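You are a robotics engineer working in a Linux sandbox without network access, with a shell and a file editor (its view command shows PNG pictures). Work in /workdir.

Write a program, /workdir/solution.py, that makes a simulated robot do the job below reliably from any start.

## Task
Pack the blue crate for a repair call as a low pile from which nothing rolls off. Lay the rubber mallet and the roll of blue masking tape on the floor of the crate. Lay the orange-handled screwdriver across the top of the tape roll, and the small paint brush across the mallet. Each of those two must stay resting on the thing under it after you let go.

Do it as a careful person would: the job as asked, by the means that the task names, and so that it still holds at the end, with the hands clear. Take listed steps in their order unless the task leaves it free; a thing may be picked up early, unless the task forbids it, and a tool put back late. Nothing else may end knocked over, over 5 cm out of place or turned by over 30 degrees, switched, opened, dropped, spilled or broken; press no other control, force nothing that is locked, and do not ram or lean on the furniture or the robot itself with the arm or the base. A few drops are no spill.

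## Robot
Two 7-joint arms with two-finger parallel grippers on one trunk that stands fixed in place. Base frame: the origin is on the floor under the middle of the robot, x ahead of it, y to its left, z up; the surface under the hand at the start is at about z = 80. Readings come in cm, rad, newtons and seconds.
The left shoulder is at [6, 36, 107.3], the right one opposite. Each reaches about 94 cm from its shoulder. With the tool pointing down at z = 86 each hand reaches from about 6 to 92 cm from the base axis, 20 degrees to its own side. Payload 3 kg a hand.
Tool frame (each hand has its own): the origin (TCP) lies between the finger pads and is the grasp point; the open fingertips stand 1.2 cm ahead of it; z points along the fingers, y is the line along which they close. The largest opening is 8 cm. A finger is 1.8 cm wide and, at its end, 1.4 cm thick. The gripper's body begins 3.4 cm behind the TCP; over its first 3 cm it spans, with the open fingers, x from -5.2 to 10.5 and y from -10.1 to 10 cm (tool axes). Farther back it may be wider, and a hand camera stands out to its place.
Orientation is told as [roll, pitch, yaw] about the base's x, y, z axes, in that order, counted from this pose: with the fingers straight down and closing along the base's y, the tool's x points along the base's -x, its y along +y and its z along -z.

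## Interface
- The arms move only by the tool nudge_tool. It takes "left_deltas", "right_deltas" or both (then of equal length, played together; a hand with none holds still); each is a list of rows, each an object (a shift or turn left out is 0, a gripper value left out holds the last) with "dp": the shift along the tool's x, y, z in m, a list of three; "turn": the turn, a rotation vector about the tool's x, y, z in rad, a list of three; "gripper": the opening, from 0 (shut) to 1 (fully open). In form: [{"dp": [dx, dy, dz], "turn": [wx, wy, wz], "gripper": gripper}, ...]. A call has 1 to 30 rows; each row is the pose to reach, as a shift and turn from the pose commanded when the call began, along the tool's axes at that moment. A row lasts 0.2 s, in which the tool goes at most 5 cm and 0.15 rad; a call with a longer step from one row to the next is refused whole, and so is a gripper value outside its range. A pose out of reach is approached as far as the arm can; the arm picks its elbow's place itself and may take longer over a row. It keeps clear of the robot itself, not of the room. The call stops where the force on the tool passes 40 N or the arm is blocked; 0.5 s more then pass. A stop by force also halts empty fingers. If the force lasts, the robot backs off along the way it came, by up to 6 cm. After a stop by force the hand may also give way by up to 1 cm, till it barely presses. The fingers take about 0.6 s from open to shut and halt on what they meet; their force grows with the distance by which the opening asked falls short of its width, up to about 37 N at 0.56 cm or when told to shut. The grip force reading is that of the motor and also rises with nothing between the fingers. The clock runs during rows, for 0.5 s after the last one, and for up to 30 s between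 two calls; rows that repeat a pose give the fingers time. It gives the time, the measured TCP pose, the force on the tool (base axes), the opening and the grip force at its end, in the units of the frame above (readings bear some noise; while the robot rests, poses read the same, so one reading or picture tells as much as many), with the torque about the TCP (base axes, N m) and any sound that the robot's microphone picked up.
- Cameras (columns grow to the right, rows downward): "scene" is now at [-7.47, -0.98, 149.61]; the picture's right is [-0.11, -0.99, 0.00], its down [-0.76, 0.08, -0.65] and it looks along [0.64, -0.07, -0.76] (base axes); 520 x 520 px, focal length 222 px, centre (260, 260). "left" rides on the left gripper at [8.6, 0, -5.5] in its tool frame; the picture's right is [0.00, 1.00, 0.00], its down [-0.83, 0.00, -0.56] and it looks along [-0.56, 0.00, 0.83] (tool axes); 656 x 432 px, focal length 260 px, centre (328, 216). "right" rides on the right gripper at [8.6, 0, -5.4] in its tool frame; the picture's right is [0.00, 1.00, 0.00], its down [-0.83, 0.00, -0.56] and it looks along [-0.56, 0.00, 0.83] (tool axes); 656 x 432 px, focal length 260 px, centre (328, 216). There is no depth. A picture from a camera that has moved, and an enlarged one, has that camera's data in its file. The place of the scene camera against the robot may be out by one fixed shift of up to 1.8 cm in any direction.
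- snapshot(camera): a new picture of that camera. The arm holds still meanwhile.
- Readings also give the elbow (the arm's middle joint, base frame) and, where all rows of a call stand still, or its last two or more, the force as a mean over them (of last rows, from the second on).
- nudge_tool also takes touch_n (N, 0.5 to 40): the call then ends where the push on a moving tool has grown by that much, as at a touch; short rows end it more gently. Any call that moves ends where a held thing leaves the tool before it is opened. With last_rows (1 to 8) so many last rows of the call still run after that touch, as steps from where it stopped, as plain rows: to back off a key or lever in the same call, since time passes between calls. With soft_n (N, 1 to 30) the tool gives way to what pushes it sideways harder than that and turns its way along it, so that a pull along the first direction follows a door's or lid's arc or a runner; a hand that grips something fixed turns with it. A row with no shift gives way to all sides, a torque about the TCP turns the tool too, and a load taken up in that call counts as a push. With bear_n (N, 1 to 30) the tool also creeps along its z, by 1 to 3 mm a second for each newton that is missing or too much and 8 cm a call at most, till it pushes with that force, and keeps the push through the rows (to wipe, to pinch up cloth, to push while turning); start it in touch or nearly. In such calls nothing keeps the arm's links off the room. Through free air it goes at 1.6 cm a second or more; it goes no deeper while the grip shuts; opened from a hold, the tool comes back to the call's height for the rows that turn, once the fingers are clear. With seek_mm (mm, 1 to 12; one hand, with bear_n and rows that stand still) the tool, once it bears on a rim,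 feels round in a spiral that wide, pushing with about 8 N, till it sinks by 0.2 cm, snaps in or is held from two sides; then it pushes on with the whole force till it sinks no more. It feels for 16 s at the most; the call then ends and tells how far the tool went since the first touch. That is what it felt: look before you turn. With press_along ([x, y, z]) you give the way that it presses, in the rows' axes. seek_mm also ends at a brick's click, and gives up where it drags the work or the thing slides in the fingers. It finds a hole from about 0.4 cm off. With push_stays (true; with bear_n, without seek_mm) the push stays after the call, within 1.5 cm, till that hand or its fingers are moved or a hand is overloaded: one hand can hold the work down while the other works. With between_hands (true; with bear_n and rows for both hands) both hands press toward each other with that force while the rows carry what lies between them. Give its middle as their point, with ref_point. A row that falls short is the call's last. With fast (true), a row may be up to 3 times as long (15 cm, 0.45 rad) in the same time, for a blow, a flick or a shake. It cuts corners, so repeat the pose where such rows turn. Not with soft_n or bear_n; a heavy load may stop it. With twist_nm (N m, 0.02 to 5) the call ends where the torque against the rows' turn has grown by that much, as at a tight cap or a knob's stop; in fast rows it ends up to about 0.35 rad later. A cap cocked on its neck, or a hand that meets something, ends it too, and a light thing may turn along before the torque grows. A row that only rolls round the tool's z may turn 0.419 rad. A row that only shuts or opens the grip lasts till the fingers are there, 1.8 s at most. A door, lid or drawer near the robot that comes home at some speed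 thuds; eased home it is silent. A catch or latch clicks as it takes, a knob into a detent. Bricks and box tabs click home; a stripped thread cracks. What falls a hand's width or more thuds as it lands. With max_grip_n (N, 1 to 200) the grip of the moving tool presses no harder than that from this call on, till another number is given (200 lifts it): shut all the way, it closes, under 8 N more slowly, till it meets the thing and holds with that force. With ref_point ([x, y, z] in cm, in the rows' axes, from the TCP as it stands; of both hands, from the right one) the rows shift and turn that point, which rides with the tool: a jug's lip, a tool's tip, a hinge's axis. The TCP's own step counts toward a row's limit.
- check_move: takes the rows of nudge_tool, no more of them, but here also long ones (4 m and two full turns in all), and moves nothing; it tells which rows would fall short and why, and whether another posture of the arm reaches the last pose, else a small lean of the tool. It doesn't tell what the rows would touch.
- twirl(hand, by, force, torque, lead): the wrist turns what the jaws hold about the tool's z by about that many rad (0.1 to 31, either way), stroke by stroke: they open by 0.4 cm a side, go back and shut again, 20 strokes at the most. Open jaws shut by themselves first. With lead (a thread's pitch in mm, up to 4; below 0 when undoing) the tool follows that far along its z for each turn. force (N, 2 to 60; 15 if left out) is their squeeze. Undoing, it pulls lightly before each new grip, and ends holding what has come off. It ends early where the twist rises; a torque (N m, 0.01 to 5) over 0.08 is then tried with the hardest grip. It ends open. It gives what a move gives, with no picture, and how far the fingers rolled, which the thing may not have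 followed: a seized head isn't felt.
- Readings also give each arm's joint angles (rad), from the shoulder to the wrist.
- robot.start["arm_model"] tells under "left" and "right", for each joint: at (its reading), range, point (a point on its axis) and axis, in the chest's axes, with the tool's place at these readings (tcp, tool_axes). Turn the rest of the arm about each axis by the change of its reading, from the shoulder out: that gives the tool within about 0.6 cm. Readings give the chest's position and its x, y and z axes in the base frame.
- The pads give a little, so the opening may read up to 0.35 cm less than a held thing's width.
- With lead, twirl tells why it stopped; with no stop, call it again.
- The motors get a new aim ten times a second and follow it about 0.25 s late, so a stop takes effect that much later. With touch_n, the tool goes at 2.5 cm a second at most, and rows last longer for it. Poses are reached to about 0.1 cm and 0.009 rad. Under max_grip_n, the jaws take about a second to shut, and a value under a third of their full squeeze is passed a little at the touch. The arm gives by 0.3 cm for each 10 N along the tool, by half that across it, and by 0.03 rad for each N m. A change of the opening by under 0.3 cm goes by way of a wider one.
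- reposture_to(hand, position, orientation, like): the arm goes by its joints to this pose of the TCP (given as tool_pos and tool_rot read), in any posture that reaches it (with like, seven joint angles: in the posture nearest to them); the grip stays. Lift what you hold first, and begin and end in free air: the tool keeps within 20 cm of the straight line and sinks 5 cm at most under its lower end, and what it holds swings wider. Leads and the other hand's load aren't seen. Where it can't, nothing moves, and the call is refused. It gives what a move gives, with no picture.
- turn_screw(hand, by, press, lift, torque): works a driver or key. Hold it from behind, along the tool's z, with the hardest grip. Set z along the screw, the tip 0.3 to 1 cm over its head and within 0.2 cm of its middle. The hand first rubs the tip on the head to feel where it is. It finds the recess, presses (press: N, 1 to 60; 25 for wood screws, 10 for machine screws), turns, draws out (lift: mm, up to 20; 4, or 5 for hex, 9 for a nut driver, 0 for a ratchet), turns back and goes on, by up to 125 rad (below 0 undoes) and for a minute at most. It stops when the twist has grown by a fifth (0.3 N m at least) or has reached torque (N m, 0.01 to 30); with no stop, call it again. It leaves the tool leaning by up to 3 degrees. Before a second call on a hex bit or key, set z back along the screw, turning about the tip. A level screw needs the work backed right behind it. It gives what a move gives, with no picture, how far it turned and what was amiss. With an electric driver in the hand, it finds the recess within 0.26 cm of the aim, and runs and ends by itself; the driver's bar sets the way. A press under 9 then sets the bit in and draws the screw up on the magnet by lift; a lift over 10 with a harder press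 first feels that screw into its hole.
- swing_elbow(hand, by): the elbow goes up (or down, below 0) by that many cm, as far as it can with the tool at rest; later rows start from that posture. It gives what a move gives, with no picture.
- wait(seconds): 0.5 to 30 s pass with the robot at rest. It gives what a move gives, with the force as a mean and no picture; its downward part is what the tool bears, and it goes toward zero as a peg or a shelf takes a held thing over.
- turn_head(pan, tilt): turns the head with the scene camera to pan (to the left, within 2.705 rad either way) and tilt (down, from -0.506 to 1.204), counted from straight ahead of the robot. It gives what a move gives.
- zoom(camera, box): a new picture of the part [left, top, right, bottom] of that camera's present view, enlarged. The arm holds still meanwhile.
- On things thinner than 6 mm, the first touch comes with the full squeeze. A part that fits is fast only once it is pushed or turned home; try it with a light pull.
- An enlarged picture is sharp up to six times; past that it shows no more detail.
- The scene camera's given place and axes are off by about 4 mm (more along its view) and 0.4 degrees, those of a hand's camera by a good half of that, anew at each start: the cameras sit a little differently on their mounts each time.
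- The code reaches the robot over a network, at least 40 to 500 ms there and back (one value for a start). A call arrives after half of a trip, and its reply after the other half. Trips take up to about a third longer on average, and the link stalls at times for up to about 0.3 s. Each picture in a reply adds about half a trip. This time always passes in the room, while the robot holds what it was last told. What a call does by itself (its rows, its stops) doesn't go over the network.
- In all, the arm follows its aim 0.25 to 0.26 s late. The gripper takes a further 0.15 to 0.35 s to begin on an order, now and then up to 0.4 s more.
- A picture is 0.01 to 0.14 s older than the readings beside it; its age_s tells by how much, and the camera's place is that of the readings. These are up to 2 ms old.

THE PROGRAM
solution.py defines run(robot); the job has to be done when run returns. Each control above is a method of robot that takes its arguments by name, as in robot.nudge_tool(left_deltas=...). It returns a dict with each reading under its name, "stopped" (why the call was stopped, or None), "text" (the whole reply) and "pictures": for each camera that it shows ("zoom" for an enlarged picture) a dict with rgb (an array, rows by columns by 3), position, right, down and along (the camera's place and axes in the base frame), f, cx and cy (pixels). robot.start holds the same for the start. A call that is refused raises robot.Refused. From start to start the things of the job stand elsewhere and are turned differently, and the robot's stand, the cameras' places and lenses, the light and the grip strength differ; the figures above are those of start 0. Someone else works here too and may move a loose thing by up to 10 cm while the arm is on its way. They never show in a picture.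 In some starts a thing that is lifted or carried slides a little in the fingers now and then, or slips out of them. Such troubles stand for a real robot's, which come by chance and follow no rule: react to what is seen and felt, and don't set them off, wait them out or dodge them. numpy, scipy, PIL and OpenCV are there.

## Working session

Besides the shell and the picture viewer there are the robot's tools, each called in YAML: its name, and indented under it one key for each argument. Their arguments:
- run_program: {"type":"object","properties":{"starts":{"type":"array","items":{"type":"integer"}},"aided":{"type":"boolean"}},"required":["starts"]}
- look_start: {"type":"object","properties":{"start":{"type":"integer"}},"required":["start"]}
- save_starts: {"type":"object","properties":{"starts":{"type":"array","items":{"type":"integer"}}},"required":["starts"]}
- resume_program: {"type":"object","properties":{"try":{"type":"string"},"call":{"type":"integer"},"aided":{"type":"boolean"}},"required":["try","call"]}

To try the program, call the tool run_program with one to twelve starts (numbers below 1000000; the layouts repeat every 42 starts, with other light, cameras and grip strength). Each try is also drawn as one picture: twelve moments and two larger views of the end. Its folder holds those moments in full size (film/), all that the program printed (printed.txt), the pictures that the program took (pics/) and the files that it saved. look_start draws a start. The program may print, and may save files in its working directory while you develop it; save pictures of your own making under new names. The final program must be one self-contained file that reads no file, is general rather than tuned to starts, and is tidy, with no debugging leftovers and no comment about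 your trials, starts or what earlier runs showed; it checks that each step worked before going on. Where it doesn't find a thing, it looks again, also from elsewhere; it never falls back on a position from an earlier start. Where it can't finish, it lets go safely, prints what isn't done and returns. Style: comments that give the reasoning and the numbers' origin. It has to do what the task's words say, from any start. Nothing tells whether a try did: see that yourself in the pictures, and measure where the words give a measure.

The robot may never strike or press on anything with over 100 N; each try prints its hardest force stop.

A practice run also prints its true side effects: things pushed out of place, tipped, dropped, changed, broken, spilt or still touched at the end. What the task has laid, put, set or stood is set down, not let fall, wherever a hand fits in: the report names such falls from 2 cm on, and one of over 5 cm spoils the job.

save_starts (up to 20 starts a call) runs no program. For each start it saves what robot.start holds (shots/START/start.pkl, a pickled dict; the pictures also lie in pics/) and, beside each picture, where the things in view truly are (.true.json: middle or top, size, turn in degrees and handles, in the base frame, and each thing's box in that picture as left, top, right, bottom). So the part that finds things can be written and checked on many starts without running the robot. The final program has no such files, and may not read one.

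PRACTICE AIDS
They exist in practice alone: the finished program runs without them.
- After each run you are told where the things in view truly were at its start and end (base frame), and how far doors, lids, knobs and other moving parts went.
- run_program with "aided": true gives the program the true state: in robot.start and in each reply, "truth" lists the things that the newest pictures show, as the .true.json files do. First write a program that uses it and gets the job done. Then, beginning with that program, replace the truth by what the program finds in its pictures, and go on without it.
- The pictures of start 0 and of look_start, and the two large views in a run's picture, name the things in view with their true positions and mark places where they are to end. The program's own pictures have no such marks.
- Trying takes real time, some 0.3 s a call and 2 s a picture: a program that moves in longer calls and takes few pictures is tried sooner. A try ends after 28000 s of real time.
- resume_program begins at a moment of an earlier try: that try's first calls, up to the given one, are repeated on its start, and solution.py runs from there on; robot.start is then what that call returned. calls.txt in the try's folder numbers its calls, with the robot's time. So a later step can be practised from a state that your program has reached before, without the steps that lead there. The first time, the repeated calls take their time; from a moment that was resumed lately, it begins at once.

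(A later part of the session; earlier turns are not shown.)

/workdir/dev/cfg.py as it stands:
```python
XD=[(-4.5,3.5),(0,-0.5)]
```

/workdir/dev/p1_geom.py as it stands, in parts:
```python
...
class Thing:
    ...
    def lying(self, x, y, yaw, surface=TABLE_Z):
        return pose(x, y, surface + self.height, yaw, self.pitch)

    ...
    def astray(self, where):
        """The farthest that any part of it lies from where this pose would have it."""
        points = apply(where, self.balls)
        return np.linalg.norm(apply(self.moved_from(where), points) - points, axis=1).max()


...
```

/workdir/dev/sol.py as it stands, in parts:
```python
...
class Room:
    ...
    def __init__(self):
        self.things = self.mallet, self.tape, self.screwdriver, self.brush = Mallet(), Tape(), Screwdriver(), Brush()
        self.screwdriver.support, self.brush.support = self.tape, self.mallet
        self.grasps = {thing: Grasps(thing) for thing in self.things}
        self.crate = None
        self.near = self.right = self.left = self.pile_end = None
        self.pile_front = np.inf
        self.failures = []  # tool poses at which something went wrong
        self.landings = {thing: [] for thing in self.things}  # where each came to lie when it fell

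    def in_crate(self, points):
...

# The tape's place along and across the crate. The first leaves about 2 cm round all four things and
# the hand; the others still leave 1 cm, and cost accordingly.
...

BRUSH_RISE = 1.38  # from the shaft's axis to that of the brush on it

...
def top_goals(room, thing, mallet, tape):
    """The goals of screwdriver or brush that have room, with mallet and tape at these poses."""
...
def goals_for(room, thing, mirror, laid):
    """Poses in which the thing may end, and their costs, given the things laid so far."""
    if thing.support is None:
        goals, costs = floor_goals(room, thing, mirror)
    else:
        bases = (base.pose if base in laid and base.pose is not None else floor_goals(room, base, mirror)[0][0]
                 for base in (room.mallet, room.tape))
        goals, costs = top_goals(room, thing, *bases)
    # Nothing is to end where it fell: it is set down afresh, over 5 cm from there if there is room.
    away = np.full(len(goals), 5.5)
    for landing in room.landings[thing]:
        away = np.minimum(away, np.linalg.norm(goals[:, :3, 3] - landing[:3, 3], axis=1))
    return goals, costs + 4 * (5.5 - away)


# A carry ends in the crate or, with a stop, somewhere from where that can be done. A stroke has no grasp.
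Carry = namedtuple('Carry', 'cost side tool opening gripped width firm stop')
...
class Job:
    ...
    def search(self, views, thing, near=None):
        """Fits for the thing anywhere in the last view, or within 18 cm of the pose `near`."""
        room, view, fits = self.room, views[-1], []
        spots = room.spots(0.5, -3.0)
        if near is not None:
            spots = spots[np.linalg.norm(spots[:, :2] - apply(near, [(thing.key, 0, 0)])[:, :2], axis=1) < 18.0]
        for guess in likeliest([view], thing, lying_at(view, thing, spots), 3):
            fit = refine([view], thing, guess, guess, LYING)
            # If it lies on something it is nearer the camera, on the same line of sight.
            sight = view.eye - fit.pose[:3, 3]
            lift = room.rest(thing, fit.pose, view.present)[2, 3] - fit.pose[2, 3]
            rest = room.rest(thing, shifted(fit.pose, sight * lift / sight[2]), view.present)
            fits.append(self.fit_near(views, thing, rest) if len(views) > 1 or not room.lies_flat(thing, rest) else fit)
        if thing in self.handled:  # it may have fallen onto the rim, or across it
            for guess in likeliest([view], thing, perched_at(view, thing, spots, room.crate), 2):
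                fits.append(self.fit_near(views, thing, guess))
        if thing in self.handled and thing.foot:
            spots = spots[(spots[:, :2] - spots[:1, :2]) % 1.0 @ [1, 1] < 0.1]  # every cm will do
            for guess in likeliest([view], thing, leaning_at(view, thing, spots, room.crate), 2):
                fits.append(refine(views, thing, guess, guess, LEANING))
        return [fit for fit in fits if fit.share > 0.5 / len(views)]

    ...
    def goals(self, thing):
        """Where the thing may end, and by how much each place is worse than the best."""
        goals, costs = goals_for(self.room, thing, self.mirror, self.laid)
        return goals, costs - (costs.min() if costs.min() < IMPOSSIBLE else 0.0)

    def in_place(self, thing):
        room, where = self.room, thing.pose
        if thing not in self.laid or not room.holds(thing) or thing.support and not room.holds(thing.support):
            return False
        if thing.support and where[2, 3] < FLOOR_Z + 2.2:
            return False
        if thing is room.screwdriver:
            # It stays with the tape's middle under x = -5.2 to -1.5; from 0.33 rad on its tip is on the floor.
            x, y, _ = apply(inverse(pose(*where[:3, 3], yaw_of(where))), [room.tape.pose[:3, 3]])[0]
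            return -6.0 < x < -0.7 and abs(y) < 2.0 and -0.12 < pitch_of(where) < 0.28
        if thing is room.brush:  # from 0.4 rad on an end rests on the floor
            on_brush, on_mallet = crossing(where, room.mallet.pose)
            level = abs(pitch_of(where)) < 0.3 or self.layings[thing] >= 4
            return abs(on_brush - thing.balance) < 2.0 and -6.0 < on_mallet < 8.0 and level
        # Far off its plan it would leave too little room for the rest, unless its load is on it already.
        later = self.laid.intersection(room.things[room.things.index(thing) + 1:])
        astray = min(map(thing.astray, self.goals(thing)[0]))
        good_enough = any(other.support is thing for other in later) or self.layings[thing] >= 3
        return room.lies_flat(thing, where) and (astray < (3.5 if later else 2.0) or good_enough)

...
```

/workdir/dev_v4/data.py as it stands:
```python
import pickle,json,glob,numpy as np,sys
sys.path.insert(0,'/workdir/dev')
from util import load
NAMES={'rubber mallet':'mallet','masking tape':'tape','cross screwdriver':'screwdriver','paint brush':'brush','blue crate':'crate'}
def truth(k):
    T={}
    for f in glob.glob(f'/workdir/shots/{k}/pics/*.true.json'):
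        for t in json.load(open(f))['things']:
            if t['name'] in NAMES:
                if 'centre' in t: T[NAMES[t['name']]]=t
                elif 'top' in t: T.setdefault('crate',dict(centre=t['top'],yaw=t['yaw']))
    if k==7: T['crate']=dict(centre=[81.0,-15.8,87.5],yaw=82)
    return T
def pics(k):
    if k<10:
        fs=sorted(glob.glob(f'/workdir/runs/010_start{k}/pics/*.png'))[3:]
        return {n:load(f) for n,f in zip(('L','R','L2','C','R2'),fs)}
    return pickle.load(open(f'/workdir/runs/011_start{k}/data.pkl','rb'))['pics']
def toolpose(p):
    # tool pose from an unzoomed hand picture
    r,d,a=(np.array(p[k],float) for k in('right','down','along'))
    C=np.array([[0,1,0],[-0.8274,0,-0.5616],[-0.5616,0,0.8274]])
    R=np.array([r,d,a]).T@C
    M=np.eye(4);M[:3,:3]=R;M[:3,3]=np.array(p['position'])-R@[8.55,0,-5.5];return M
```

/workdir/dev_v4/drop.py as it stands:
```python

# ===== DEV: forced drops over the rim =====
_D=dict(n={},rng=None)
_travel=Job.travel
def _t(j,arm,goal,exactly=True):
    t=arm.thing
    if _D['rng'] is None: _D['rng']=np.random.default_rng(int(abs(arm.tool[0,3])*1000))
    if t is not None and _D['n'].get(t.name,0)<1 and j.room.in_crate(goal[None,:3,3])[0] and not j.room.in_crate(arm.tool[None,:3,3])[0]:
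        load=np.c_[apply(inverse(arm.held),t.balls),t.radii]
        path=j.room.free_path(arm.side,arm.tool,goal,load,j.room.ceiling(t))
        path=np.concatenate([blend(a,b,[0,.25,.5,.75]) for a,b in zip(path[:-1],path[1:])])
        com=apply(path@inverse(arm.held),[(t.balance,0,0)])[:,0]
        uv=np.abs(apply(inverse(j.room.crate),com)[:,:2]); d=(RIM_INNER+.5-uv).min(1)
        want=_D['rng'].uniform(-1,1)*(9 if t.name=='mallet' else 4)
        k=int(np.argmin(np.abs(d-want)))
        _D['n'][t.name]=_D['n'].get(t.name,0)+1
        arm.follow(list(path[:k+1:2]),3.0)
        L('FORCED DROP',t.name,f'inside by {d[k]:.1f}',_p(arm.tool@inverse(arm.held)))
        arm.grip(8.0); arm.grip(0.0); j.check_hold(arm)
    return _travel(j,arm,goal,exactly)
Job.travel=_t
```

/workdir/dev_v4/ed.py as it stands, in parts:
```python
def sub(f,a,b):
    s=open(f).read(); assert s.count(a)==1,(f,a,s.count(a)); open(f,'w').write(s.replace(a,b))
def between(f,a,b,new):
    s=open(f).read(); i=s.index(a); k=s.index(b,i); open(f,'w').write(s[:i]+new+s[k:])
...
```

```bash
cd /workdir/dev; cat hook.py drop.py t3.py build.sh ed.py; nproc
```

```text
# ===== DEV HOOK (not part of the final program) =====
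import time as _time, pickle as _pickle, traceback as _tb
_NAMES={'rubber mallet':'mallet','masking tape':'tape','cross screwdriver':'screwdriver','paint brush':'brush','blue crate':'crate'}
_S=dict(truth={},n=0,t=0,job=None,pics=[])
_log=open('log.txt','w')
def L(*a): print(f"[{_S['n']} {_S['t']:.0f}s]",*a,file=_log,flush=True)
def _p(P): return 'None' if P is None else f"({P[0,3]:.2f},{P[1,3]:.2f},{P[2,3]:.2f} y{np.degrees(yaw_of(P)):.1f} p{np.degrees(np.arcsin(-P[2,0])):.1f} r{np.degrees(np.arcsin(P[2,1])):.1f})"
def _err(name,P):
    t=_S['truth'].get(name)
    if t is None or P is None: return ''
    a=np.radians(t['yaw']); d=P[:2,3]-t['centre'][:2]; per=180 if name=='crate' else 360
    return f"ERR s{d[0]*np.cos(a)+d[1]*np.sin(a):.2f} l{-d[0]*np.sin(a)+d[1]*np.cos(a):.2f} y{0 if name=='tape' else (np.degrees(yaw_of(P))-t['yaw']+per/2)%per-per/2:.1f} tz{t['centre'][2]} tilt{t.get('tilt')}"
class _Robot:
    def __init__(s,r): s._r=r; s.start=r.start; s.Refused=r.Refused
    def __getattr__(s,n):
        f=getattr(s._r,n)
        def g(**k):
            if _S['t']>900: raise KeyError('dev time cap')
            r=f(**k); _S['n']+=1; _S['t']=r.get('time_s',_S['t']); _S['last']=r
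            if r.get('pictures'):
                _S['truth']={_NAMES[t['name']]:t for t in r.get('truth',[]) if t['name'] in _NAMES and 'centre' in t}
                j=_S['job']; a=j.arms[1 if k['camera']=='left' else -1]
                _S['pics'].append(dict(n=_S['n'],cam=k['camera'],tool=a.tool,opening=a.opening,truth=_S['truth'],thing=a.thing and a.thing.name,held=a.held,est={t.name:t.pose for t in j.room.things},crate=j.room.crate))
            if r.get('stopped'):
                h='left' if 'left_deltas' in k else 'right'
                L('   stop',r['stopped'][:(150 if 'as much as' not in r['stopped'] else 0)],r.get(h+'_tool_pos'),r.get(h+'_wrist_force'))
            return r
        return g
def _wrap(cls,name,before=None,after=None):
    f=getattr(cls,name)
    def g(*a,**k):
        if before: before(*a,**k)
        try: r=f(*a,**k)
        except Setback as e:
            if not getattr(e,'seen',0): L('SETBACK',e); e.seen=1
            raise
        if after: after(r,*a,**k)
        return r
    setattr(cls,name,g)
def _acc(r,j,t,fits,*x):
    b=max(fits,key=merit,default=None); L(' see',t.name,r,b and f'q{b.quality:.2f}/{b.share:.2f} n{len(fits)} '+_p(b.pose)+' '+_err(t.name,b.pose))
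_wrap(Job,'accept',after=_acc)
_wrap(Job,'recheck_crate',after=lambda r,j,v:L(' crate',_p(j.room.crate),_err('crate',j.room.crate)))
_wrap(Job,'see_held',after=lambda r,j,a,v:L(' held',a.thing.name,_p(inverse(a.held@DOWN)),f'open{a.opening}',_err(a.thing.name,a.tool@inverse(a.held))))
_wrap(Job,'see_below',after=lambda r,j,v,s:s and L(' below',s.name,_p(s.pose),_err(s.name,s.pose)))
_wrap(Job,'pick',before=lambda j,a,t,p:L('PICK',t.name,a.name,f'c{p.cost:.1f} o{p.opening:.1f} tilt{np.degrees(tilt_of(p.tool)):.0f}',_p(p.tool@DOWN),'at',apply(inverse(p.gripped),[p.tool[:3,3]])[0].round(1),'stop',_p(p.stop)),after=lambda r,j,a,t,p:L(' gripped',a.opening,_p(inverse(a.held@DOWN))))
_wrap(Job,'stroke',before=lambda j,a,t,p:L('STROKE',t.name,a.name,f'c{p.cost:.1f}',_p(p.start@DOWN),_p(p.end@DOWN)),after=lambda r,j,a,t,p:L(' ended',_p(a.tool@DOWN)))
_wrap(Job,'touch_down',after=lambda r,j,a,g,*x:L(' down',_p(g),f'dz{a.tool[2,3]-(g@a.held)[2,3]:.2f}'))
_wrap(Job,'drag',before=lambda j,a,s:L('DRAG',_p(s)))
_wrap(Job,'find',before=lambda j,t:L('FIND',t.name))
_wrap(Job,'inspect',before=lambda j:L('INSPECT'))
_wrap(Job,'advance',before=lambda j:L('ADVANCE',[a.reply[a.name+'_joint angles'][0:3:2] for a in j.arms.values()]))
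_wrap(Job,'next_move')
_wrap(Arm,'straighten',before=lambda a:L('STRAIGHTEN',a.name,a.reply[a.name+'_joint angles']),after=lambda r,a:L('  ->',a.reply[a.name+'_joint angles']))
_wrap(Job,'put'); _wrap(Job,'travel'); _wrap(Job,'go',before=lambda j,a,P:a.thing and L(' carry z',' '.join(f'{q[2,3]:.0f}' for q in P[::2]),f'turn{np.degrees(angle_between(P[0],P[-1])):.0f}',_p(P[-1]@DOWN)))
_cross=crossing
def crossing(b,m):
    r=_cross(b,m)
    import sys
    _S['c']=_S.get('c',0)+(sys._getframe(1).f_code.co_name=='balance')
    if sys._getframe(1).f_code.co_name=='balance' and _S['c']%2==0:
        T=_S['truth']; tr=''
        if 'brush' in T and 'mallet' in T: tr=_cross(*(pose(*T[n]['centre'],np.radians(T[n]['yaw'])) for n in('brush','mallet'))).round(2)
        L(' crossing',r.round(2),'true',tr,_p(b))
    return r
_init=Job.__init__
def _i(s,r): _init(s,r); _S['job']=s
Job.__init__=_i
_run=run
def run(robot):
    t0=_time.time()
    try: (globals().get('experiment') or _run)(_Robot(robot))
    except Exception: L(_tb.format_exc()); print(_tb.format_exc()[-300:])
    L('END real',round(_time.time()-t0),'layings',{t.name:n for t,n in _S['job'].layings.items()})
    _pickle.dump(_S['pics'],open('pics.pkl','wb'))

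# ===== DEV: forced drops during a carry =====
_D=dict(n={},rng=None)
_go=Job.go
DROPS=globals().get('DROPS',{'mallet':1,'tape':1,'screwdriver':1,'brush':1})
def _g(j,arm,path):
    t=arm.thing
    if _D['rng'] is None: _D['rng']=np.random.default_rng(int(abs(arm.tool[0,3])*1000)+globals().get('SEED',0))
    if t is not None and _D['n'].get(t.name,0)<DROPS.get(t.name,0) and j.room.in_crate(path[-1][None,:3,3])[0] and not j.room.in_crate(arm.tool[None,:3,3])[0]:
        path=np.array(path)
        fine=np.concatenate([blend(a,b,[0,.5]) for a,b in zip(path[:-1],path[1:])]+[path[-1:]])
        com=apply(fine@inverse(arm.held),[(t.balance,0,0)])[:,0]
        uv=np.abs(apply(inverse(j.room.crate),com)[:,:2]); d=(RIM_INNER+.5-uv).min(1)
        want=_D['rng'].uniform(*{'mallet':(-9,12),'tape':(-4.5,2)}.get(t.name,(-4,14)))
        k=int(np.argmin(np.abs(d-want)+10*(com[:,2]<95)))
        _D['n'][t.name]=_D['n'].get(t.name,0)+1
        arm.follow(list(fine[:k+1]),4.0)
        L('FORCED DROP',t.name,f'inside by {d[k]:.1f}',_p(arm.tool@inverse(arm.held)))
        arm.grip(8.0); arm.grip(0.0); j.check_hold(arm)
    return _go(j,arm,path)
Job.go=_g
from data import *
from sol import *
import time,sys
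TB={0:(47,-55.5,38,100,-42),2:(47,-45.5,47.5,100,-31.5),6:(52,-55.5,38,105,-42),11:(47,-50.5,43,100,-36.5),14:(52,-50.5,43,105,-36.5)}
for k,j in((10,6),(12,6),(17,14),(18,14)):TB[k]=TB[j]
def room_of(k):
    T=truth(k); r=Room(); r.near,r.right,r.left,r.pile_front,r.pile_end=TB.get(k,TB[0])
    r.crate=pose(*T['crate']['centre'][:2],FLOOR_Z,np.radians(T['crate']['yaw']))
    for t in r.things: t.pose=t.lying(*T[t.name]['centre'][:2],np.radians(T[t.name]['yaw']))
    return r
def job_of(r):
    j=Job.__new__(Job); j.room=r; j.laid=set(); j.handled=set(); j.layings=dict.fromkeys(r.things,0); j.mirror=None; return j
def simulate(r,j=None,most=16):
    j=j or job_of(r)
    if j.mirror is None: j.mirror=best_mirror(r)
    line=str(j.mirror); log=[]; last=None
    for it in range(most):
        if not j.undone(): return True,line,log
        try: t,p=j.next_move()
        except Setback as e: return False,line+f' NONE {e}',log
        if t is not last: line+=' | '+t.name[:3]
        last=t; log.append((t,t.pose,p)); S='LR'[p.side<0]; j.laid.discard(t)
        if isinstance(p,Stroke):
            d=(p.end[:3,3]-p.start[:3,3])*[1,1,0]; line+=f" stroke{S}({p.cost:.0f},{np.degrees(tilt_of(p.start)):.0f}d,z{p.start[2,3]:.1f},{d[0]:.0f},{d[1]:.0f})"; t.pose=p.result
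        elif p.stop is not None:
            line+=f" {'lift' if p.firm else 'drag'}{S}({p.cost:.0f},{np.degrees(tilt_of(p.tool)):.0f}d{'*' if p.opening==8 else ''}->{p.stop[0,3]:.0f},{p.stop[1,3]:.0f},{np.degrees(yaw_of(p.stop)):.0f})"; t.pose=t.lying(*p.stop[:2,3],yaw_of(p.stop),r.surface(p.stop))
        else:
            line+=f" {S}({p.cost:.0f},{np.degrees(tilt_of(p.tool)):.0f}d{'*' if p.opening==8 else ''})"
            g=r.places(p.side,t,*j.goals(t),(inverse(p.gripped)@p.tool)[None],p.width)
            if g[0][0]>=IMPOSSIBLE: line+='!'
            t.pose=g[2][0]; j.laid.add(t); j.layings[t]+=1
    return False,line+' STUCK',log
def one(k):
    t0=time.time(); ok,line,_=simulate(room_of(k)); return f'{k} {line} {time.time()-t0:.1f}'
if __name__=='__main__':
    from multiprocessing import Pool
    for l in Pool(4).imap(one,[int(a) for a in sys.argv[1:]] or range(20)): print(l,flush=True)
cd /workdir; cat dev/p[1-9]_*.py > dev/sol.py; cat dev/sol.py $1 > solution.py
def sub(f,a,b):
    s=open(f).read(); assert s.count(a)==1,(f,a,s.count(a)); open(f,'w').write(s.replace(a,b))
def between(f,a,b,new):
    s=open(f).read(); i=s.index(a); k=s.index(b,i); open(f,'w').write(s[:i]+new+s[k:])
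g,v,p,j='p1_geom.py','p2_vision.py','p3_plan.py','p4_job.py'
2
```

```bash
cd /workdir/dev; bash build.sh dev/hook.py; time OMP_NUM_THREADS=1 PYTHONPATH=. python3 t3.py 2>&1 | cut -c1-260
```

```text
Traceback (most recent call last):
  File "/workdir/dev/t3.py", line 1, in <module>
    from data import *
  File "/workdir/dev/data.py", line 3, in <module>
    from util import load
  File "/workdir/dev/util.py", line 1, in <module>
    import json,numpy as np,cv2
ModuleNotFoundError: No module named 'cv2'
real	0m0.141s
user	0m0.120s
sys	0m0.013s
```

```bash
cd /workdir/dev; echo $PYTHONPATH; which python python3; time OMP_NUM_THREADS=1 PYTHONPATH=.:$PYTHONPATH python t3.py 2>&1 | cut -c1-260
```

```text
/bin/python
/bin/python3
0 (-1, -1) | mal L(11,14d*) | tap L(0,0d) | scr R(6,21d) | bru strokeR(10,28d,z81.9,8,-6) R(2,0d) 8.7
1 (1, 1) | mal liftL(6,7d->58,12,63) R(2,7d) | tap L(1,7d) | scr R(2,14d) | bru R(1,7d) 6.2
2 (-1, -1) | mal L(4,7d) | tap L(0,0d) | scr R(0,5d) | bru R(0,0d) 5.9
3 (1, 1) | mal L(2,15d) | tap L(0,0d) | scr R(2,8d) | bru R(1,0d) 6.7
4 (-1, -1) | mal liftL(5,7d->70,12,-180) R(3,7d) | tap L(1,7d) | scr R(4,9d) | bru R(1,0d) 5.5
5 (-1, 1) | mal L(3,14d) | tap L(1,7d) | scr strokeR(19,28d,z84.4,-4,-2) R(3,9d) | bru R(1,7d) 10.2
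6 (-1, -1) | mal L(4,25d) | tap L(0,0d) | bru liftR(2,7d->75,-44,126) | scr strokeR(25,48d,z84.7,-3,1) strokeR(17,48d,z81.9,-8,2) R(3,14d) | bru R(2,7d) 21.7
7 (-1, -1) | mal R(3,7d) | tap R(5,7d*) | scr R(3,5d) | bru R(1,0d) 3.6
8 (1, 1) | mal R(4,7d) | tap L(0,0d) | scr dragR(7,0d->66,-44,-21) R(1,5d) | bru R(1,0d) 8.4
9 (-1, -1) | mal liftL(6,7d->70,12,-67) R(2,7d) | tap R(1,0d) | scr strokeR(12,21d,z81.8,-2,-5) liftR(12,21d->66,8,166) R(2,5d) | bru R(1,0d) 13.4
10 (-1, 1) | mal L(1,7d) | tap liftL(6,21d->71,8,-108) R(1,0d) | scr R(10,9d*) | bru R(1,0d) 9.3
11 (-1, -1) | mal L(2,7d) | tap L(1,0d) | scr R(1,8d) | bru R(1,0d) 5.9
12 (-1, -1) | mal L(6,22d) | tap L(1,7d) | scr R(1,5d) | bru R(1,0d) 5.6
13 (1, -1) | mal L(1,7d) | tap L(1,7d) | scr strokeR(24,41d,z84.9,-4,-1) strokeR(16,28d,z84.7,-4,-1) R(4,11d) | bru R(1,0d) 16.2
14 (1, 1) | mal liftL(9,0d->59,12,86) R(1,7d) | tap liftL(7,21d->67,20,10) R(2,7d) | scr strokeR(13,34d,z82.2,-1,-5) R(4,14d) | bru R(1,0d) 8.8
15 (1, -1) | mal R(2,0d) | tap L(3,7d) | scr R(1,8d) | bru R(0,0d) 5.9
16 (1, -1) | mal R(7,0d*) | tap L(1,0d) | scr R(9,9d*) | bru R(2,0d) 7.3
17 (-1, -1) | mal liftL(10,15d->67,20,-122) R(3,7d) | tap L(1,7d) | scr dragR(11,14d->79,-40,-146) R(2,8d) | bru R(0,0d) 6.9
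18 (1, 1) | mal L(1,7d) | tap L(3,28d) | scr R(3,14d) | bru R(2,0d) 5.1
19 (1, -1) | mal L(5,14d*) | tap L(1,7d) | scr dragR(9,7d->66,-44,-135) R(1,8d) | bru R(0,0d) 5.3
real	0m44.367s
user	1m21.576s
sys	0m2.418s
```

```bash
cd /workdir; ls runs | tr '\n' ' '; echo; ls runs/023_start18 runs/020_start6; cat dev/slips.py; grep -l "FORCED" runs/*/log.txt | tr '\n' ' '; echo; grep -c "slipped" runs/*/log.txt | grep -v ":0"
```

```text
002_start0 003_start14 004_start7 005_start7 006_start7 007_start7 008_start0 008_start6 009_start0 010_start0 010_start1 010_start2 010_start3 010_start4 010_start5 010_start6 010_start7 010_start8 010_start9 011_start10 011_start11 011_start12 011_start13 011_start14 011_start15 011_start16 011_start17 011_start18 011_start19 012_start11 013_start0 013_start1 013_start14 013_start5 013_start8 013_start9 014_start10 014_start13 014_start16 014_start17 014_start19 014_start6 015_start0 015_start13 015_start2 015_start3 015_start4 015_start7 016_start0 016_start13 016_start2 016_start3 016_start4 016_start7 017_start0 017_start1 017_start11 017_start12 017_start15 017_start18 018_start12 019_start12 020_start0 020_start14 020_start6 020_start9 021_start11 021_start12 021_start18 022_start18 023_start18 
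runs/020_start6:
calls.txt
film
film.png
log.txt
pics
pics.pkl
printed.txt
solution.py

runs/023_start18:
calls.txt
film
film.png
log.txt
pics
pics.pkl
printed.txt
solution.py
import glob,re,sys
for f in sorted(glob.glob('/workdir/runs/*/log.txt')):
    L=open(f).read().split('\n')
    for i,l in enumerate(L):
        if 'slipped out' in l:
            name=re.search(r'the (\w+) slipped',l).group(1)
            prev=L[i-1]
            forced=any('FORCED' in x for x in L[max(0,i-2):i])
            at=re.search(r'\[(-?[\d.]+), (-?[\d.]+), (-?[\d.]+)\]',prev)
            pick=[x for x in L[:i] if 'PICK' in x][-1]
            nxt=next((x for x in L[i:] if f'see {name}' in x),'')
            print(f.split('/')[-2],name,'FORCED '+prev[prev.find('inside'):][:45] if forced else at and at.group(0),'| from',re.search(r'\(([^ ]*) ',pick).group(1),'| then',nxt[nxt.find('see')+5+len(name):][:110])
runs/017_start0/log.txt runs/017_start1/log.txt runs/017_start11/log.txt runs/017_start12/log.txt runs/017_start15/log.txt runs/017_start18/log.txt runs/021_start11/log.txt runs/021_start12/log.txt runs/021_start18/log.txt 
runs/012_start11/log.txt:1
runs/013_start14/log.txt:3
runs/013_start5/log.txt:1
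runs/013_start9/log.txt:2
runs/016_start0/log.txt:1
runs/016_start2/log.txt:2
runs/016_start3/log.txt:1
runs/016_start4/log.txt:1
runs/017_start0/log.txt:1
runs/017_start1/log.txt:3
runs/017_start11/log.txt:6
runs/017_start12/log.txt:4
runs/017_start15/log.txt:4
runs/017_start18/log.txt:3
runs/020_start0/log.txt:1
runs/020_start14/log.txt:2
runs/020_start9/log.txt:1
runs/021_start11/log.txt:2
runs/021_start12/log.txt:1
runs/021_start18/log.txt:4
```

```bash
cd /workdir; for r in runs/02[123]_start18; do echo == $r; ls $r | tr '\n' ' '; echo; grep -E "FORCED|SETBACK|PICK|down|FIND" $r/log.txt | cut -c1-150 | head -30; done; grep -rl "let fall" runs 2>/dev/null | head
```

```text
== runs/021_start18
calls.txt film film.png log.txt pics pics.pkl printed.txt solution.py 
[10 35s] PICK mallet left c1.0 o5.0 tilt5 (68.38,21.47,82.51 y179.2 p-4.6 r0.2) at [7.5 0.  0.3] stop None
[16 50s] SETBACK the mallet lies elsewhere now
[18 56s] PICK mallet left c4.1 o8.0 tilt13 (61.68,19.79,82.27 y-178.2 p-11.7 r6.6) at [7.5 0.  0.3] stop None
[36 93s]  down (66.51,-11.18,82.70 y154.3 p-3.4 r0.0) dz-0.40
[43 107s] PICK tape left c3.1 o4.4 tilt28 (92.19,40.21,81.73 y-152.1 p28.4 r0.0) at [-0.1  4.7  0.5] stop None
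[56 139s] FORCED DROP tape inside by -2.1 (81.63,7.75,98.63 y46.7 p-0.2 r0.8)
[58 142s] SETBACK the tape slipped out of the fingers
[58 142s] FIND tape
[68 170s] PICK tape left c1.9 o4.4 tilt0 (79.02,14.29,81.54 y-114.2 p-0.2 r-0.1) at [0.  4.7 0.3] stop None
[80 194s] FORCED DROP tape inside by -2.9 (81.11,8.68,98.95 y73.2 p2.5 r1.3)
[82 198s] SETBACK the tape slipped out of the fingers
[82 198s] FIND tape
[92 225s] PICK tape left c0.3 o4.4 tilt7 (78.23,19.53,81.56 y53.3 p-6.7 r0.2) at [-0.   4.7  0.3] stop None
[104 252s] FORCED DROP tape inside by -0.2 (79.07,5.94,99.17 y54.3 p-2.6 r0.2)
[106 255s] SETBACK the tape slipped out of the fingers
[106 255s] FIND tape
[111 268s] PICK tape right c0.4 o4.4 tilt7 (71.28,-2.80,82.16 y68.2 p-6.7 r0.2) at [-0.   4.7  0.3] stop None
[129 301s]  down (75.17,-5.72,81.85 y55.2 p-0.0 r0.0) dz0.06
[136 312s] PICK screwdriver right c2.7 o5.8 tilt14 (88.84,-40.26,81.96 y32.2 p-13.5 r-4.5) at [-5.   0.   0.4] stop None
[148 339s] FORCED DROP screwdriver inside by 3.1 (83.99,-18.45,99.21 y34.1 p4.3 r-1.9)
[150 343s] SETBACK the screwdriver slipped out of the fingers
[150 343s] FIND screwdriver
[181 402s] SETBACK the screwdriver lies where neither hand can get at it
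[181 402s] FIND screwdriver
[214 479s] SETBACK the screwdriver lies where neither hand can get at it
[214 479s] FIND screwdriver
[277 628s] SETBACK the screwdriver lies where neither hand can get at it
[277 628s] FIND screwdriver
[310 709s] SETBACK the screwdriver lies where neither hand can get at it
[310 709s] FIND screwdriver
== runs/022_start18
calls.txt film film.png log.txt pics pics.pkl printed.txt solution.py 
[9 282s] PICK tape right c1.0 o4.4 tilt7 (77.52,-9.04,82.15 y24.3 p-6.8 r0.0) at [0.  4.7 0.3] stop None
[27 332s]  down (71.09,-1.25,81.85 y-135.0 p-0.0 r0.0) dz0.08
== runs/023_start18
calls.txt film film.png log.txt pics pics.pkl printed.txt solution.py 
[9 282s] PICK tape right c0.9 o4.4 tilt7 (77.44,-8.77,82.15 y21.1 p-6.8 r0.0) at [0.  4.7 0.3] stop None
[27 332s]  down (71.24,-0.89,81.85 y-135.0 p-0.0 r0.0) dz0.07
[34 342s] PICK tape right c1.7 o4.4 tilt6 (74.52,-3.95,82.14 y47.0 p-6.0 r-0.1) at [0.  4.7 0.4] stop None
[52 379s]  down (75.74,-4.89,81.85 y-165.0 p-0.0 r0.0) dz-0.12
```

```bash
cd /workdir; cp -r dev dev_v5; cd dev; cat > /tmp/e.py <<'EOF'
from ed import *
sub(p,"        self.landings = {thing: [] for thing in self.things}  # where each came to lie when it fell\n","")
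between(p,"# The tape's place along and across the crate.","BRUSH_RISE = ",'''def floor_goal(room, thing, mirror):
    """The mallet lies 21 degrees off the long walls, head near one end, and the tape in the corner left
    free. That leaves about 2 cm round all four things and the hand."""
    u, v = mirror
    if thing is room.tape:
        return room.crate @ thing.lying(8.0 * u, 2.5 * v, 0.0, 0.0)
    return room.crate @ thing.lying(-0.4 * u, -4.0 * v, np.arctan2(v * np.sin(0.37), -u * np.cos(0.37)), 0.0)


''')
between(p,"    if thing.support is None:\n        goals, costs = floor_goals","# A carry ends in the crate",'''    if thing.support is None:
        return floor_goal(room, thing, mirror)[None], np.zeros(1)
    bases = (base.pose if base in laid and base.pose is not None else floor_goal(room, base, mirror)
             for base in (room.mallet, room.tape))
    return top_goals(room, thing, *bases)


''')
sub(j,"""                if thing in self.handled:
                    room.landings[thing].append(thing.pose)
""","")
sub(j,"astray = min(map(thing.astray, self.goals(thing)[0]))","astray = thing.astray(floor_goal(room, thing, self.mirror))")
EOF
PYTHONPATH=.:$PYTHONPATH python /tmp/e.py; grep -n "landing\|floor_goals\|TAPE_SPOTS" p*.py hook.py
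echo "DROPS={'mallet':1,'tape':1,'screwdriver':1,'brush':1}; SEED=1" > cfg.py
bash build.sh "dev/hook.py dev/cfg.py dev/drop.py"; OMP_NUM_THREADS=1 PYTHONPATH=.:$PYTHONPATH python t3.py 0 6 9 11 2>&1 | cut -c1-260; python slips.py | grep -v FORCED | cut -c1-220
```

```text
0 (-1, -1) | mal L(11,14d*) | tap L(0,0d) | scr R(6,21d) | bru strokeR(10,28d,z81.9,8,-6) R(2,0d) 7.1
6 (-1, -1) | mal L(4,25d) | tap L(0,0d) | bru liftR(2,7d->75,-44,126) | scr strokeR(25,48d,z84.7,-3,1) strokeR(17,48d,z81.9,-8,2) R(3,14d) | bru R(2,7d) 13.3
9 (-1, -1) | mal liftL(6,7d->70,12,-67) R(2,7d) | tap R(1,0d) | scr strokeR(12,21d,z81.8,-2,-5) liftR(12,21d->66,8,166) R(2,5d) | bru R(1,0d) 9.8
11 (-1, -1) | mal L(2,7d) | tap L(1,0d) | scr R(1,8d) | bru R(1,0d) 5.0
012_start11 mallet [69.72, 26.91, 85.59] | from 69.56,26.86,82.58 | then True q0.81/0.80 n10 (77.40,27.33,82.21 y-177.4 p-2.6 r-0.1) ERR s0.09 l-0.43 y0.6 tz82.9 tilt0
013_start14 mallet [74.76, 22.35, 85.51] | from 75.87,22.19,82.40 | then True q0.87/0.81 n10 (81.48,21.56,82.09 y175.9 p-3.3 r-0.1) ERR s0.01 l0.14 y-0.1 tz82.9 tilt0
013_start14 tape [67.58, 18.43, 87.59] | from 90.48,41.69,81.70 | then True q0.78/0.90 n3 (63.46,20.75,81.25 y45.7 p-0.5 r0.1) ERR s-0.07 l-0.03 y0.0 tz81.2 tilt0
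013_start14 brush [60.13, -44.08, 94.83] | from 60.20,-43.92,81.47 | then True q0.78/1.00 n10 (60.46,-43.95,80.60 y16.4 p0.2 r-0.0) ERR s-0.24 l0.02 y0.4 tz80.6 tilt0
013_start5 screwdriver [87.79, -39.37, 84.68] | from 87.68,-39.38,82.55 | then True q0.68/1.00 n10 (90.02,-45.81,81.28 y-70.0 p1.7 r-0.1) ERR s0.17 l0.17 y2.0 tz81.5 tilt65
013_start9 tape [61.65, 6.25, 104.03] | from 58.47,14.75,81.55 | then True q0.97/1.00 n3 (58.68,9.74,81.25 y108.6 p-0.1 r0.0) ERR s0.10 l-0.15 y0.0 tz81.2 tilt0
013_start9 tape None | from 54.22,8.24,81.55 | then True q0.97/1.00 n3 (59.10,9.43,81.25 y84.3 p0.0 r0.0) ERR s0.09 l-0.17 y0.0 tz81.2 tilt0
016_start0 mallet [61.93, -6.91, 101.6] | from 57.17,29.76,83.70 | then True q0.70/0.63 n46 (51.83,-13.52,83.24 y12.4 p6.5 r8.1) ERR s-2.25 l-1.93 y7.4 tz92.1 tilt42
016_start2 mallet [68.23, 30.08, 97.91] | from 68.51,29.96,82.25 | then True q0.76/1.00 n10 (77.99,28.93,81.97 y-176.5 p-1.7 r-0.3) ERR s-0.08 l0.18 y0.5 tz82.9 tilt0
016_start2 tape [68.11, 16.94, 105.87] | from 73.64,42.63,81.58 | then True q0.97/1.00 n9 (64.35,24.13,81.23 y-128.1 p-0.4 r-0.1) ERR s0.36 l-0.00 y0.0 tz81.2 tilt0
016_start3 mallet [79.81, 18.39, 85.68] | from 79.59,17.99,82.68 | then True q0.77/0.87 n9 (72.36,17.91,82.01 y4.0 p-1.6 r-0.2) ERR s0.25 l-0.12 y-1.0 tz82.9 tilt0
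016_start4 tape [71.02, 6.64, 105.91] | from 80.68,36.41,81.59 | then True q0.84/1.00 n3 (77.30,13.35,81.24 y26.5 p-0.0 r-0.1) ERR s-0.04 l0.10 y0.0 tz81.2 tilt0
017_start11 screwdriver [69.25, -38.77, 93.77] | from 69.02,-38.92,82.23 | then True q0.78/0.87 n7 (74.29,-39.36,81.29 y-8.0 p2.4 r-0.1) ERR s0.22 l-0.24 y-2.0 tz81.1 tilt115
017_start11 screwdriver [70.43, -29.08, 102.02] | from 69.38,-38.79,82.21 | then True q0.84/0.85 n7 (75.34,-40.67,81.30 y2.4 p2.4 r0.1) ERR s0.15 l0.22 y1.4 tz81.5 tilt22
017_start12 tape None | from 70.22,22.71,81.56 | then True q0.97/1.00 n9 (68.93,14.97,81.25 y-174.6 p0.2 r0.1) ERR s-0.24 l0.03 y0.0 tz81.2 tilt180
017_start12 tape [74.69, 18.51, 96.13] | from 74.11,19.55,81.56 | then True q0.96/1.00 n9 (70.63,16.57,81.25 y85.2 p0.1 r-0.1) ERR s-0.22 l-0.06 y0.0 tz81.2 tilt180
017_start15 screwdriver [88.35, -42.34, 97.89] | from 88.26,-41.98,82.30 | then True q0.74/1.00 n18 (83.12,-40.09,81.37 y175.2 p2.6 r0.1) ERR s-0.23 l0.07 y1.2 tz81.5 tilt22
020_start0 tape [63.22, 5.64, 104.0] | from 67.98,36.29,81.52 | then True q0.61/1.00 n12 (90.79,36.99,81.54 y51.9 p3.9 r-16.6) ERR s20.70 l29.70 y0.0 tz1.2 tilt180
020_start14 tape [79.8, 30.91, 104.1] | from 90.02,41.56,81.71 | then True q0.92/1.00 n3 (82.98,29.69,81.27 y-42.1 p0.2 r0.6) ERR s-0.03 l0.12 y0.0 tz81.2 tilt0
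020_start14 tape [63.6, 11.51, 104.11] | from 59.21,18.77,81.66 | then True q0.98/1.00 n3 (63.44,21.14,81.26 y169.6 p0.2 r-0.4) ERR s-0.02 l-0.05 y0.0 tz81.2 tilt0
020_start9 brush [73.67, -50.73, 96.38] | from 73.67,-50.60,81.45 | then False q0.28/1.00 n46 (84.55,38.48,80.60 y16.9 p-0.4 r-0.0) ERR s-75.13 l85.27 y62.9 tz0.5 tilt179
```

run_program:
  starts: [11,12,18]
  aided: true

```text
start 11: the program ran to its end; ended at 881 s after 456 calls; force stops 0; side effects: screwdriver on the floor; screwdriver was dropped, not set down; picture: runs/024_start11/film.png
truly, at the start (base frame, cm): rubber mallet middle [82.6, 26.3, 82.9], turned -180.0 degrees; blue crate top [71.0, -5.6, 80.6], turned -110.0 degrees; masking tape middle [68.2, 39.4, 81.2], turned -88.0 degrees; cross screwdriver middle [85.4, -43.5, 81.5], turned 42.0 degrees; paint brush middle [61.7, -46.4, 80.6], turned 170.0 degrees; blue crate middle [71.0, -5.6, 87.5], turned -110.0 degrees
truly, at the end (base frame, cm): rubber mallet middle [67.2, -4.5, 83.5], turned -90.0 degrees; masking tape middle [76.0, 1.0, 81.8], turned 38.0 degrees; cross screwdriver middle [121.8, -62.1, 1.1], turned -159.0 degrees; paint brush middle [61.7, -46.4, 80.6], turned 170.0 degrees
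Trying again: the mallet slipped out of the fingers.
Trying again: the tape slipped out of the fingers.
Trying again: the screwdriver slipped out of the fingers.
Trying again: the screwdriver slipped out of the fingers.
Trying again: the right hand caught on something as it rose.
Trying again: the screwdriver slipped out of the fingers.
Trying again: the screwdriver lies where neither hand can get at it.
Trying again: the screwdriver lies where neither hand can get at it.
Trying again: the screwdriver lies where neither hand can get at it.
Trying again: the screwdriver lies where neither hand can get at it.
Trying again: the screwdriver or the hand touched something on the way down.
Trying again: the screwdriver or the hand touched something on the way down.
Trying again: the screwdriver or the hand touched something on the way down.
Trying again: the screwdriver or the hand touched something on the way down.
Trying again: the screwdriver or the hand touched something on the way down.
Trying again: the screwdriver or the hand touched something on the way down.
Trying again: the screwdriver or the hand touched something on the way down.
Trying again: the screwdriver or the hand touched something on the way down.
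Trying again: the screwdriver or the hand touched something on the way down.
Trying again: the screwdriver or the hand touched something on the way down.
Trying again: the screwdriver or the hand touched something on the way down.
Trying again: the screwdriver or the hand touched something on the way down.
Trying again: the screwdriver slipped out of the fingers.
Trying again: the right arm did not get where it was sent.
Not finished: the screwdriver is nowhere to be seen. Not in place: screwdriver, brush.

start 12: the program ran to its end; ended at 903 s after 402 calls; force stops 0; side effects: none; picture: runs/024_start12/film.png
truly, at the start (base frame, cm): rubber mallet middle [81.9, 20.0, 82.9], turned -180.0 degrees; blue crate top [72.1, -10.4, 80.6], turned 7.0 degrees; masking tape middle [83.1, 33.0, 81.2], turned 173.0 degrees; cross screwdriver middle [78.9, -40.8, 81.5], turned -114.0 degrees; paint brush middle [61.9, -46.7, 80.6], turned -172.0 degrees; blue crate middle [72.1, -10.4, 87.5], turned 7.0 degrees
truly, at the end (base frame, cm): rubber mallet middle [71.9, -6.3, 83.5], turned -14.0 degrees; blue crate top [72.5, -10.2, 80.6], turned 7.0 degrees; masking tape middle [64.4, -13.4, 81.8], turned -168.0 degrees; cross screwdriver middle [67.1, -14.8, 84.1], turned -22.0 degrees; paint brush middle [63.2, -44.0, 80.5], turned -174.0 degrees; blue crate middle [72.5, -10.2, 87.5], turned 7.0 degrees
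Trying again: the mallet slipped out of the fingers.
Trying again: the tape slipped out of the fingers.
Trying again: the screwdriver slipped out of the fingers.
Trying again: the brush slipped out of the fingers.
Trying again: the screwdriver slipped out of the fingers.
Trying again: there is less room for the hand at the brush than it seemed.
^^^^^^^^^^^^^^^
  File "solution.py", line 1181, in play
    reply = self.robot.nudge_tool(**{f'{self.name}_deltas': rows}, **options)
  File "solution.py", line 1770, in g
    if _S['t']>900: raise KeyError('dev time cap')
                    ^^^^^^^^^^^^^^^^^^^^^^^^^^^^^^
KeyError: 'dev time cap'

start 18: the program ran to its end; ended at 686 s after 290 calls; force stops 0; side effects: screwdriver was dropped, not set down; brush was dropped, not set down; picture: runs/024_start18/film.png
truly, at the start (base frame, cm): rubber mallet middle [76.0, 21.4, 82.9], turned -180.0 degrees; blue crate top [67.4, -7.4, 80.6], turned -5.0 degrees; masking tape middle [94.5, 36.3, 81.2], turned -52.0 degrees; cross screwdriver middle [93.6, -38.1, 81.5], turned 30.0 degrees; paint brush middle [71.9, -44.2, 80.6], turned 85.0 degrees; blue crate middle [67.4, -7.4, 87.5], turned -5.0 degrees
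truly, at the end (base frame, cm): rubber mallet middle [66.9, -11.7, 83.5], turned 154.0 degrees; blue crate top [67.4, -7.4, 80.6], turned -5.0 degrees; masking tape middle [75.3, -5.8, 81.8], turned 31.0 degrees; cross screwdriver middle [78.1, -3.5, 83.3], turned 33.0 degrees; paint brush middle [64.2, -9.6, 84.2], turned -115.0 degrees
Trying again: the mallet slipped out of the fingers.
Trying again: the mallet lies elsewhere now.
Trying again: the tape slipped out of the fingers.
Trying again: the screwdriver slipped out of the fingers.
Trying again: the brush slipped out of the fingers.
Packed: mallet and tape on the floor of the crate, screwdriver on the tape, brush on the mallet.
```

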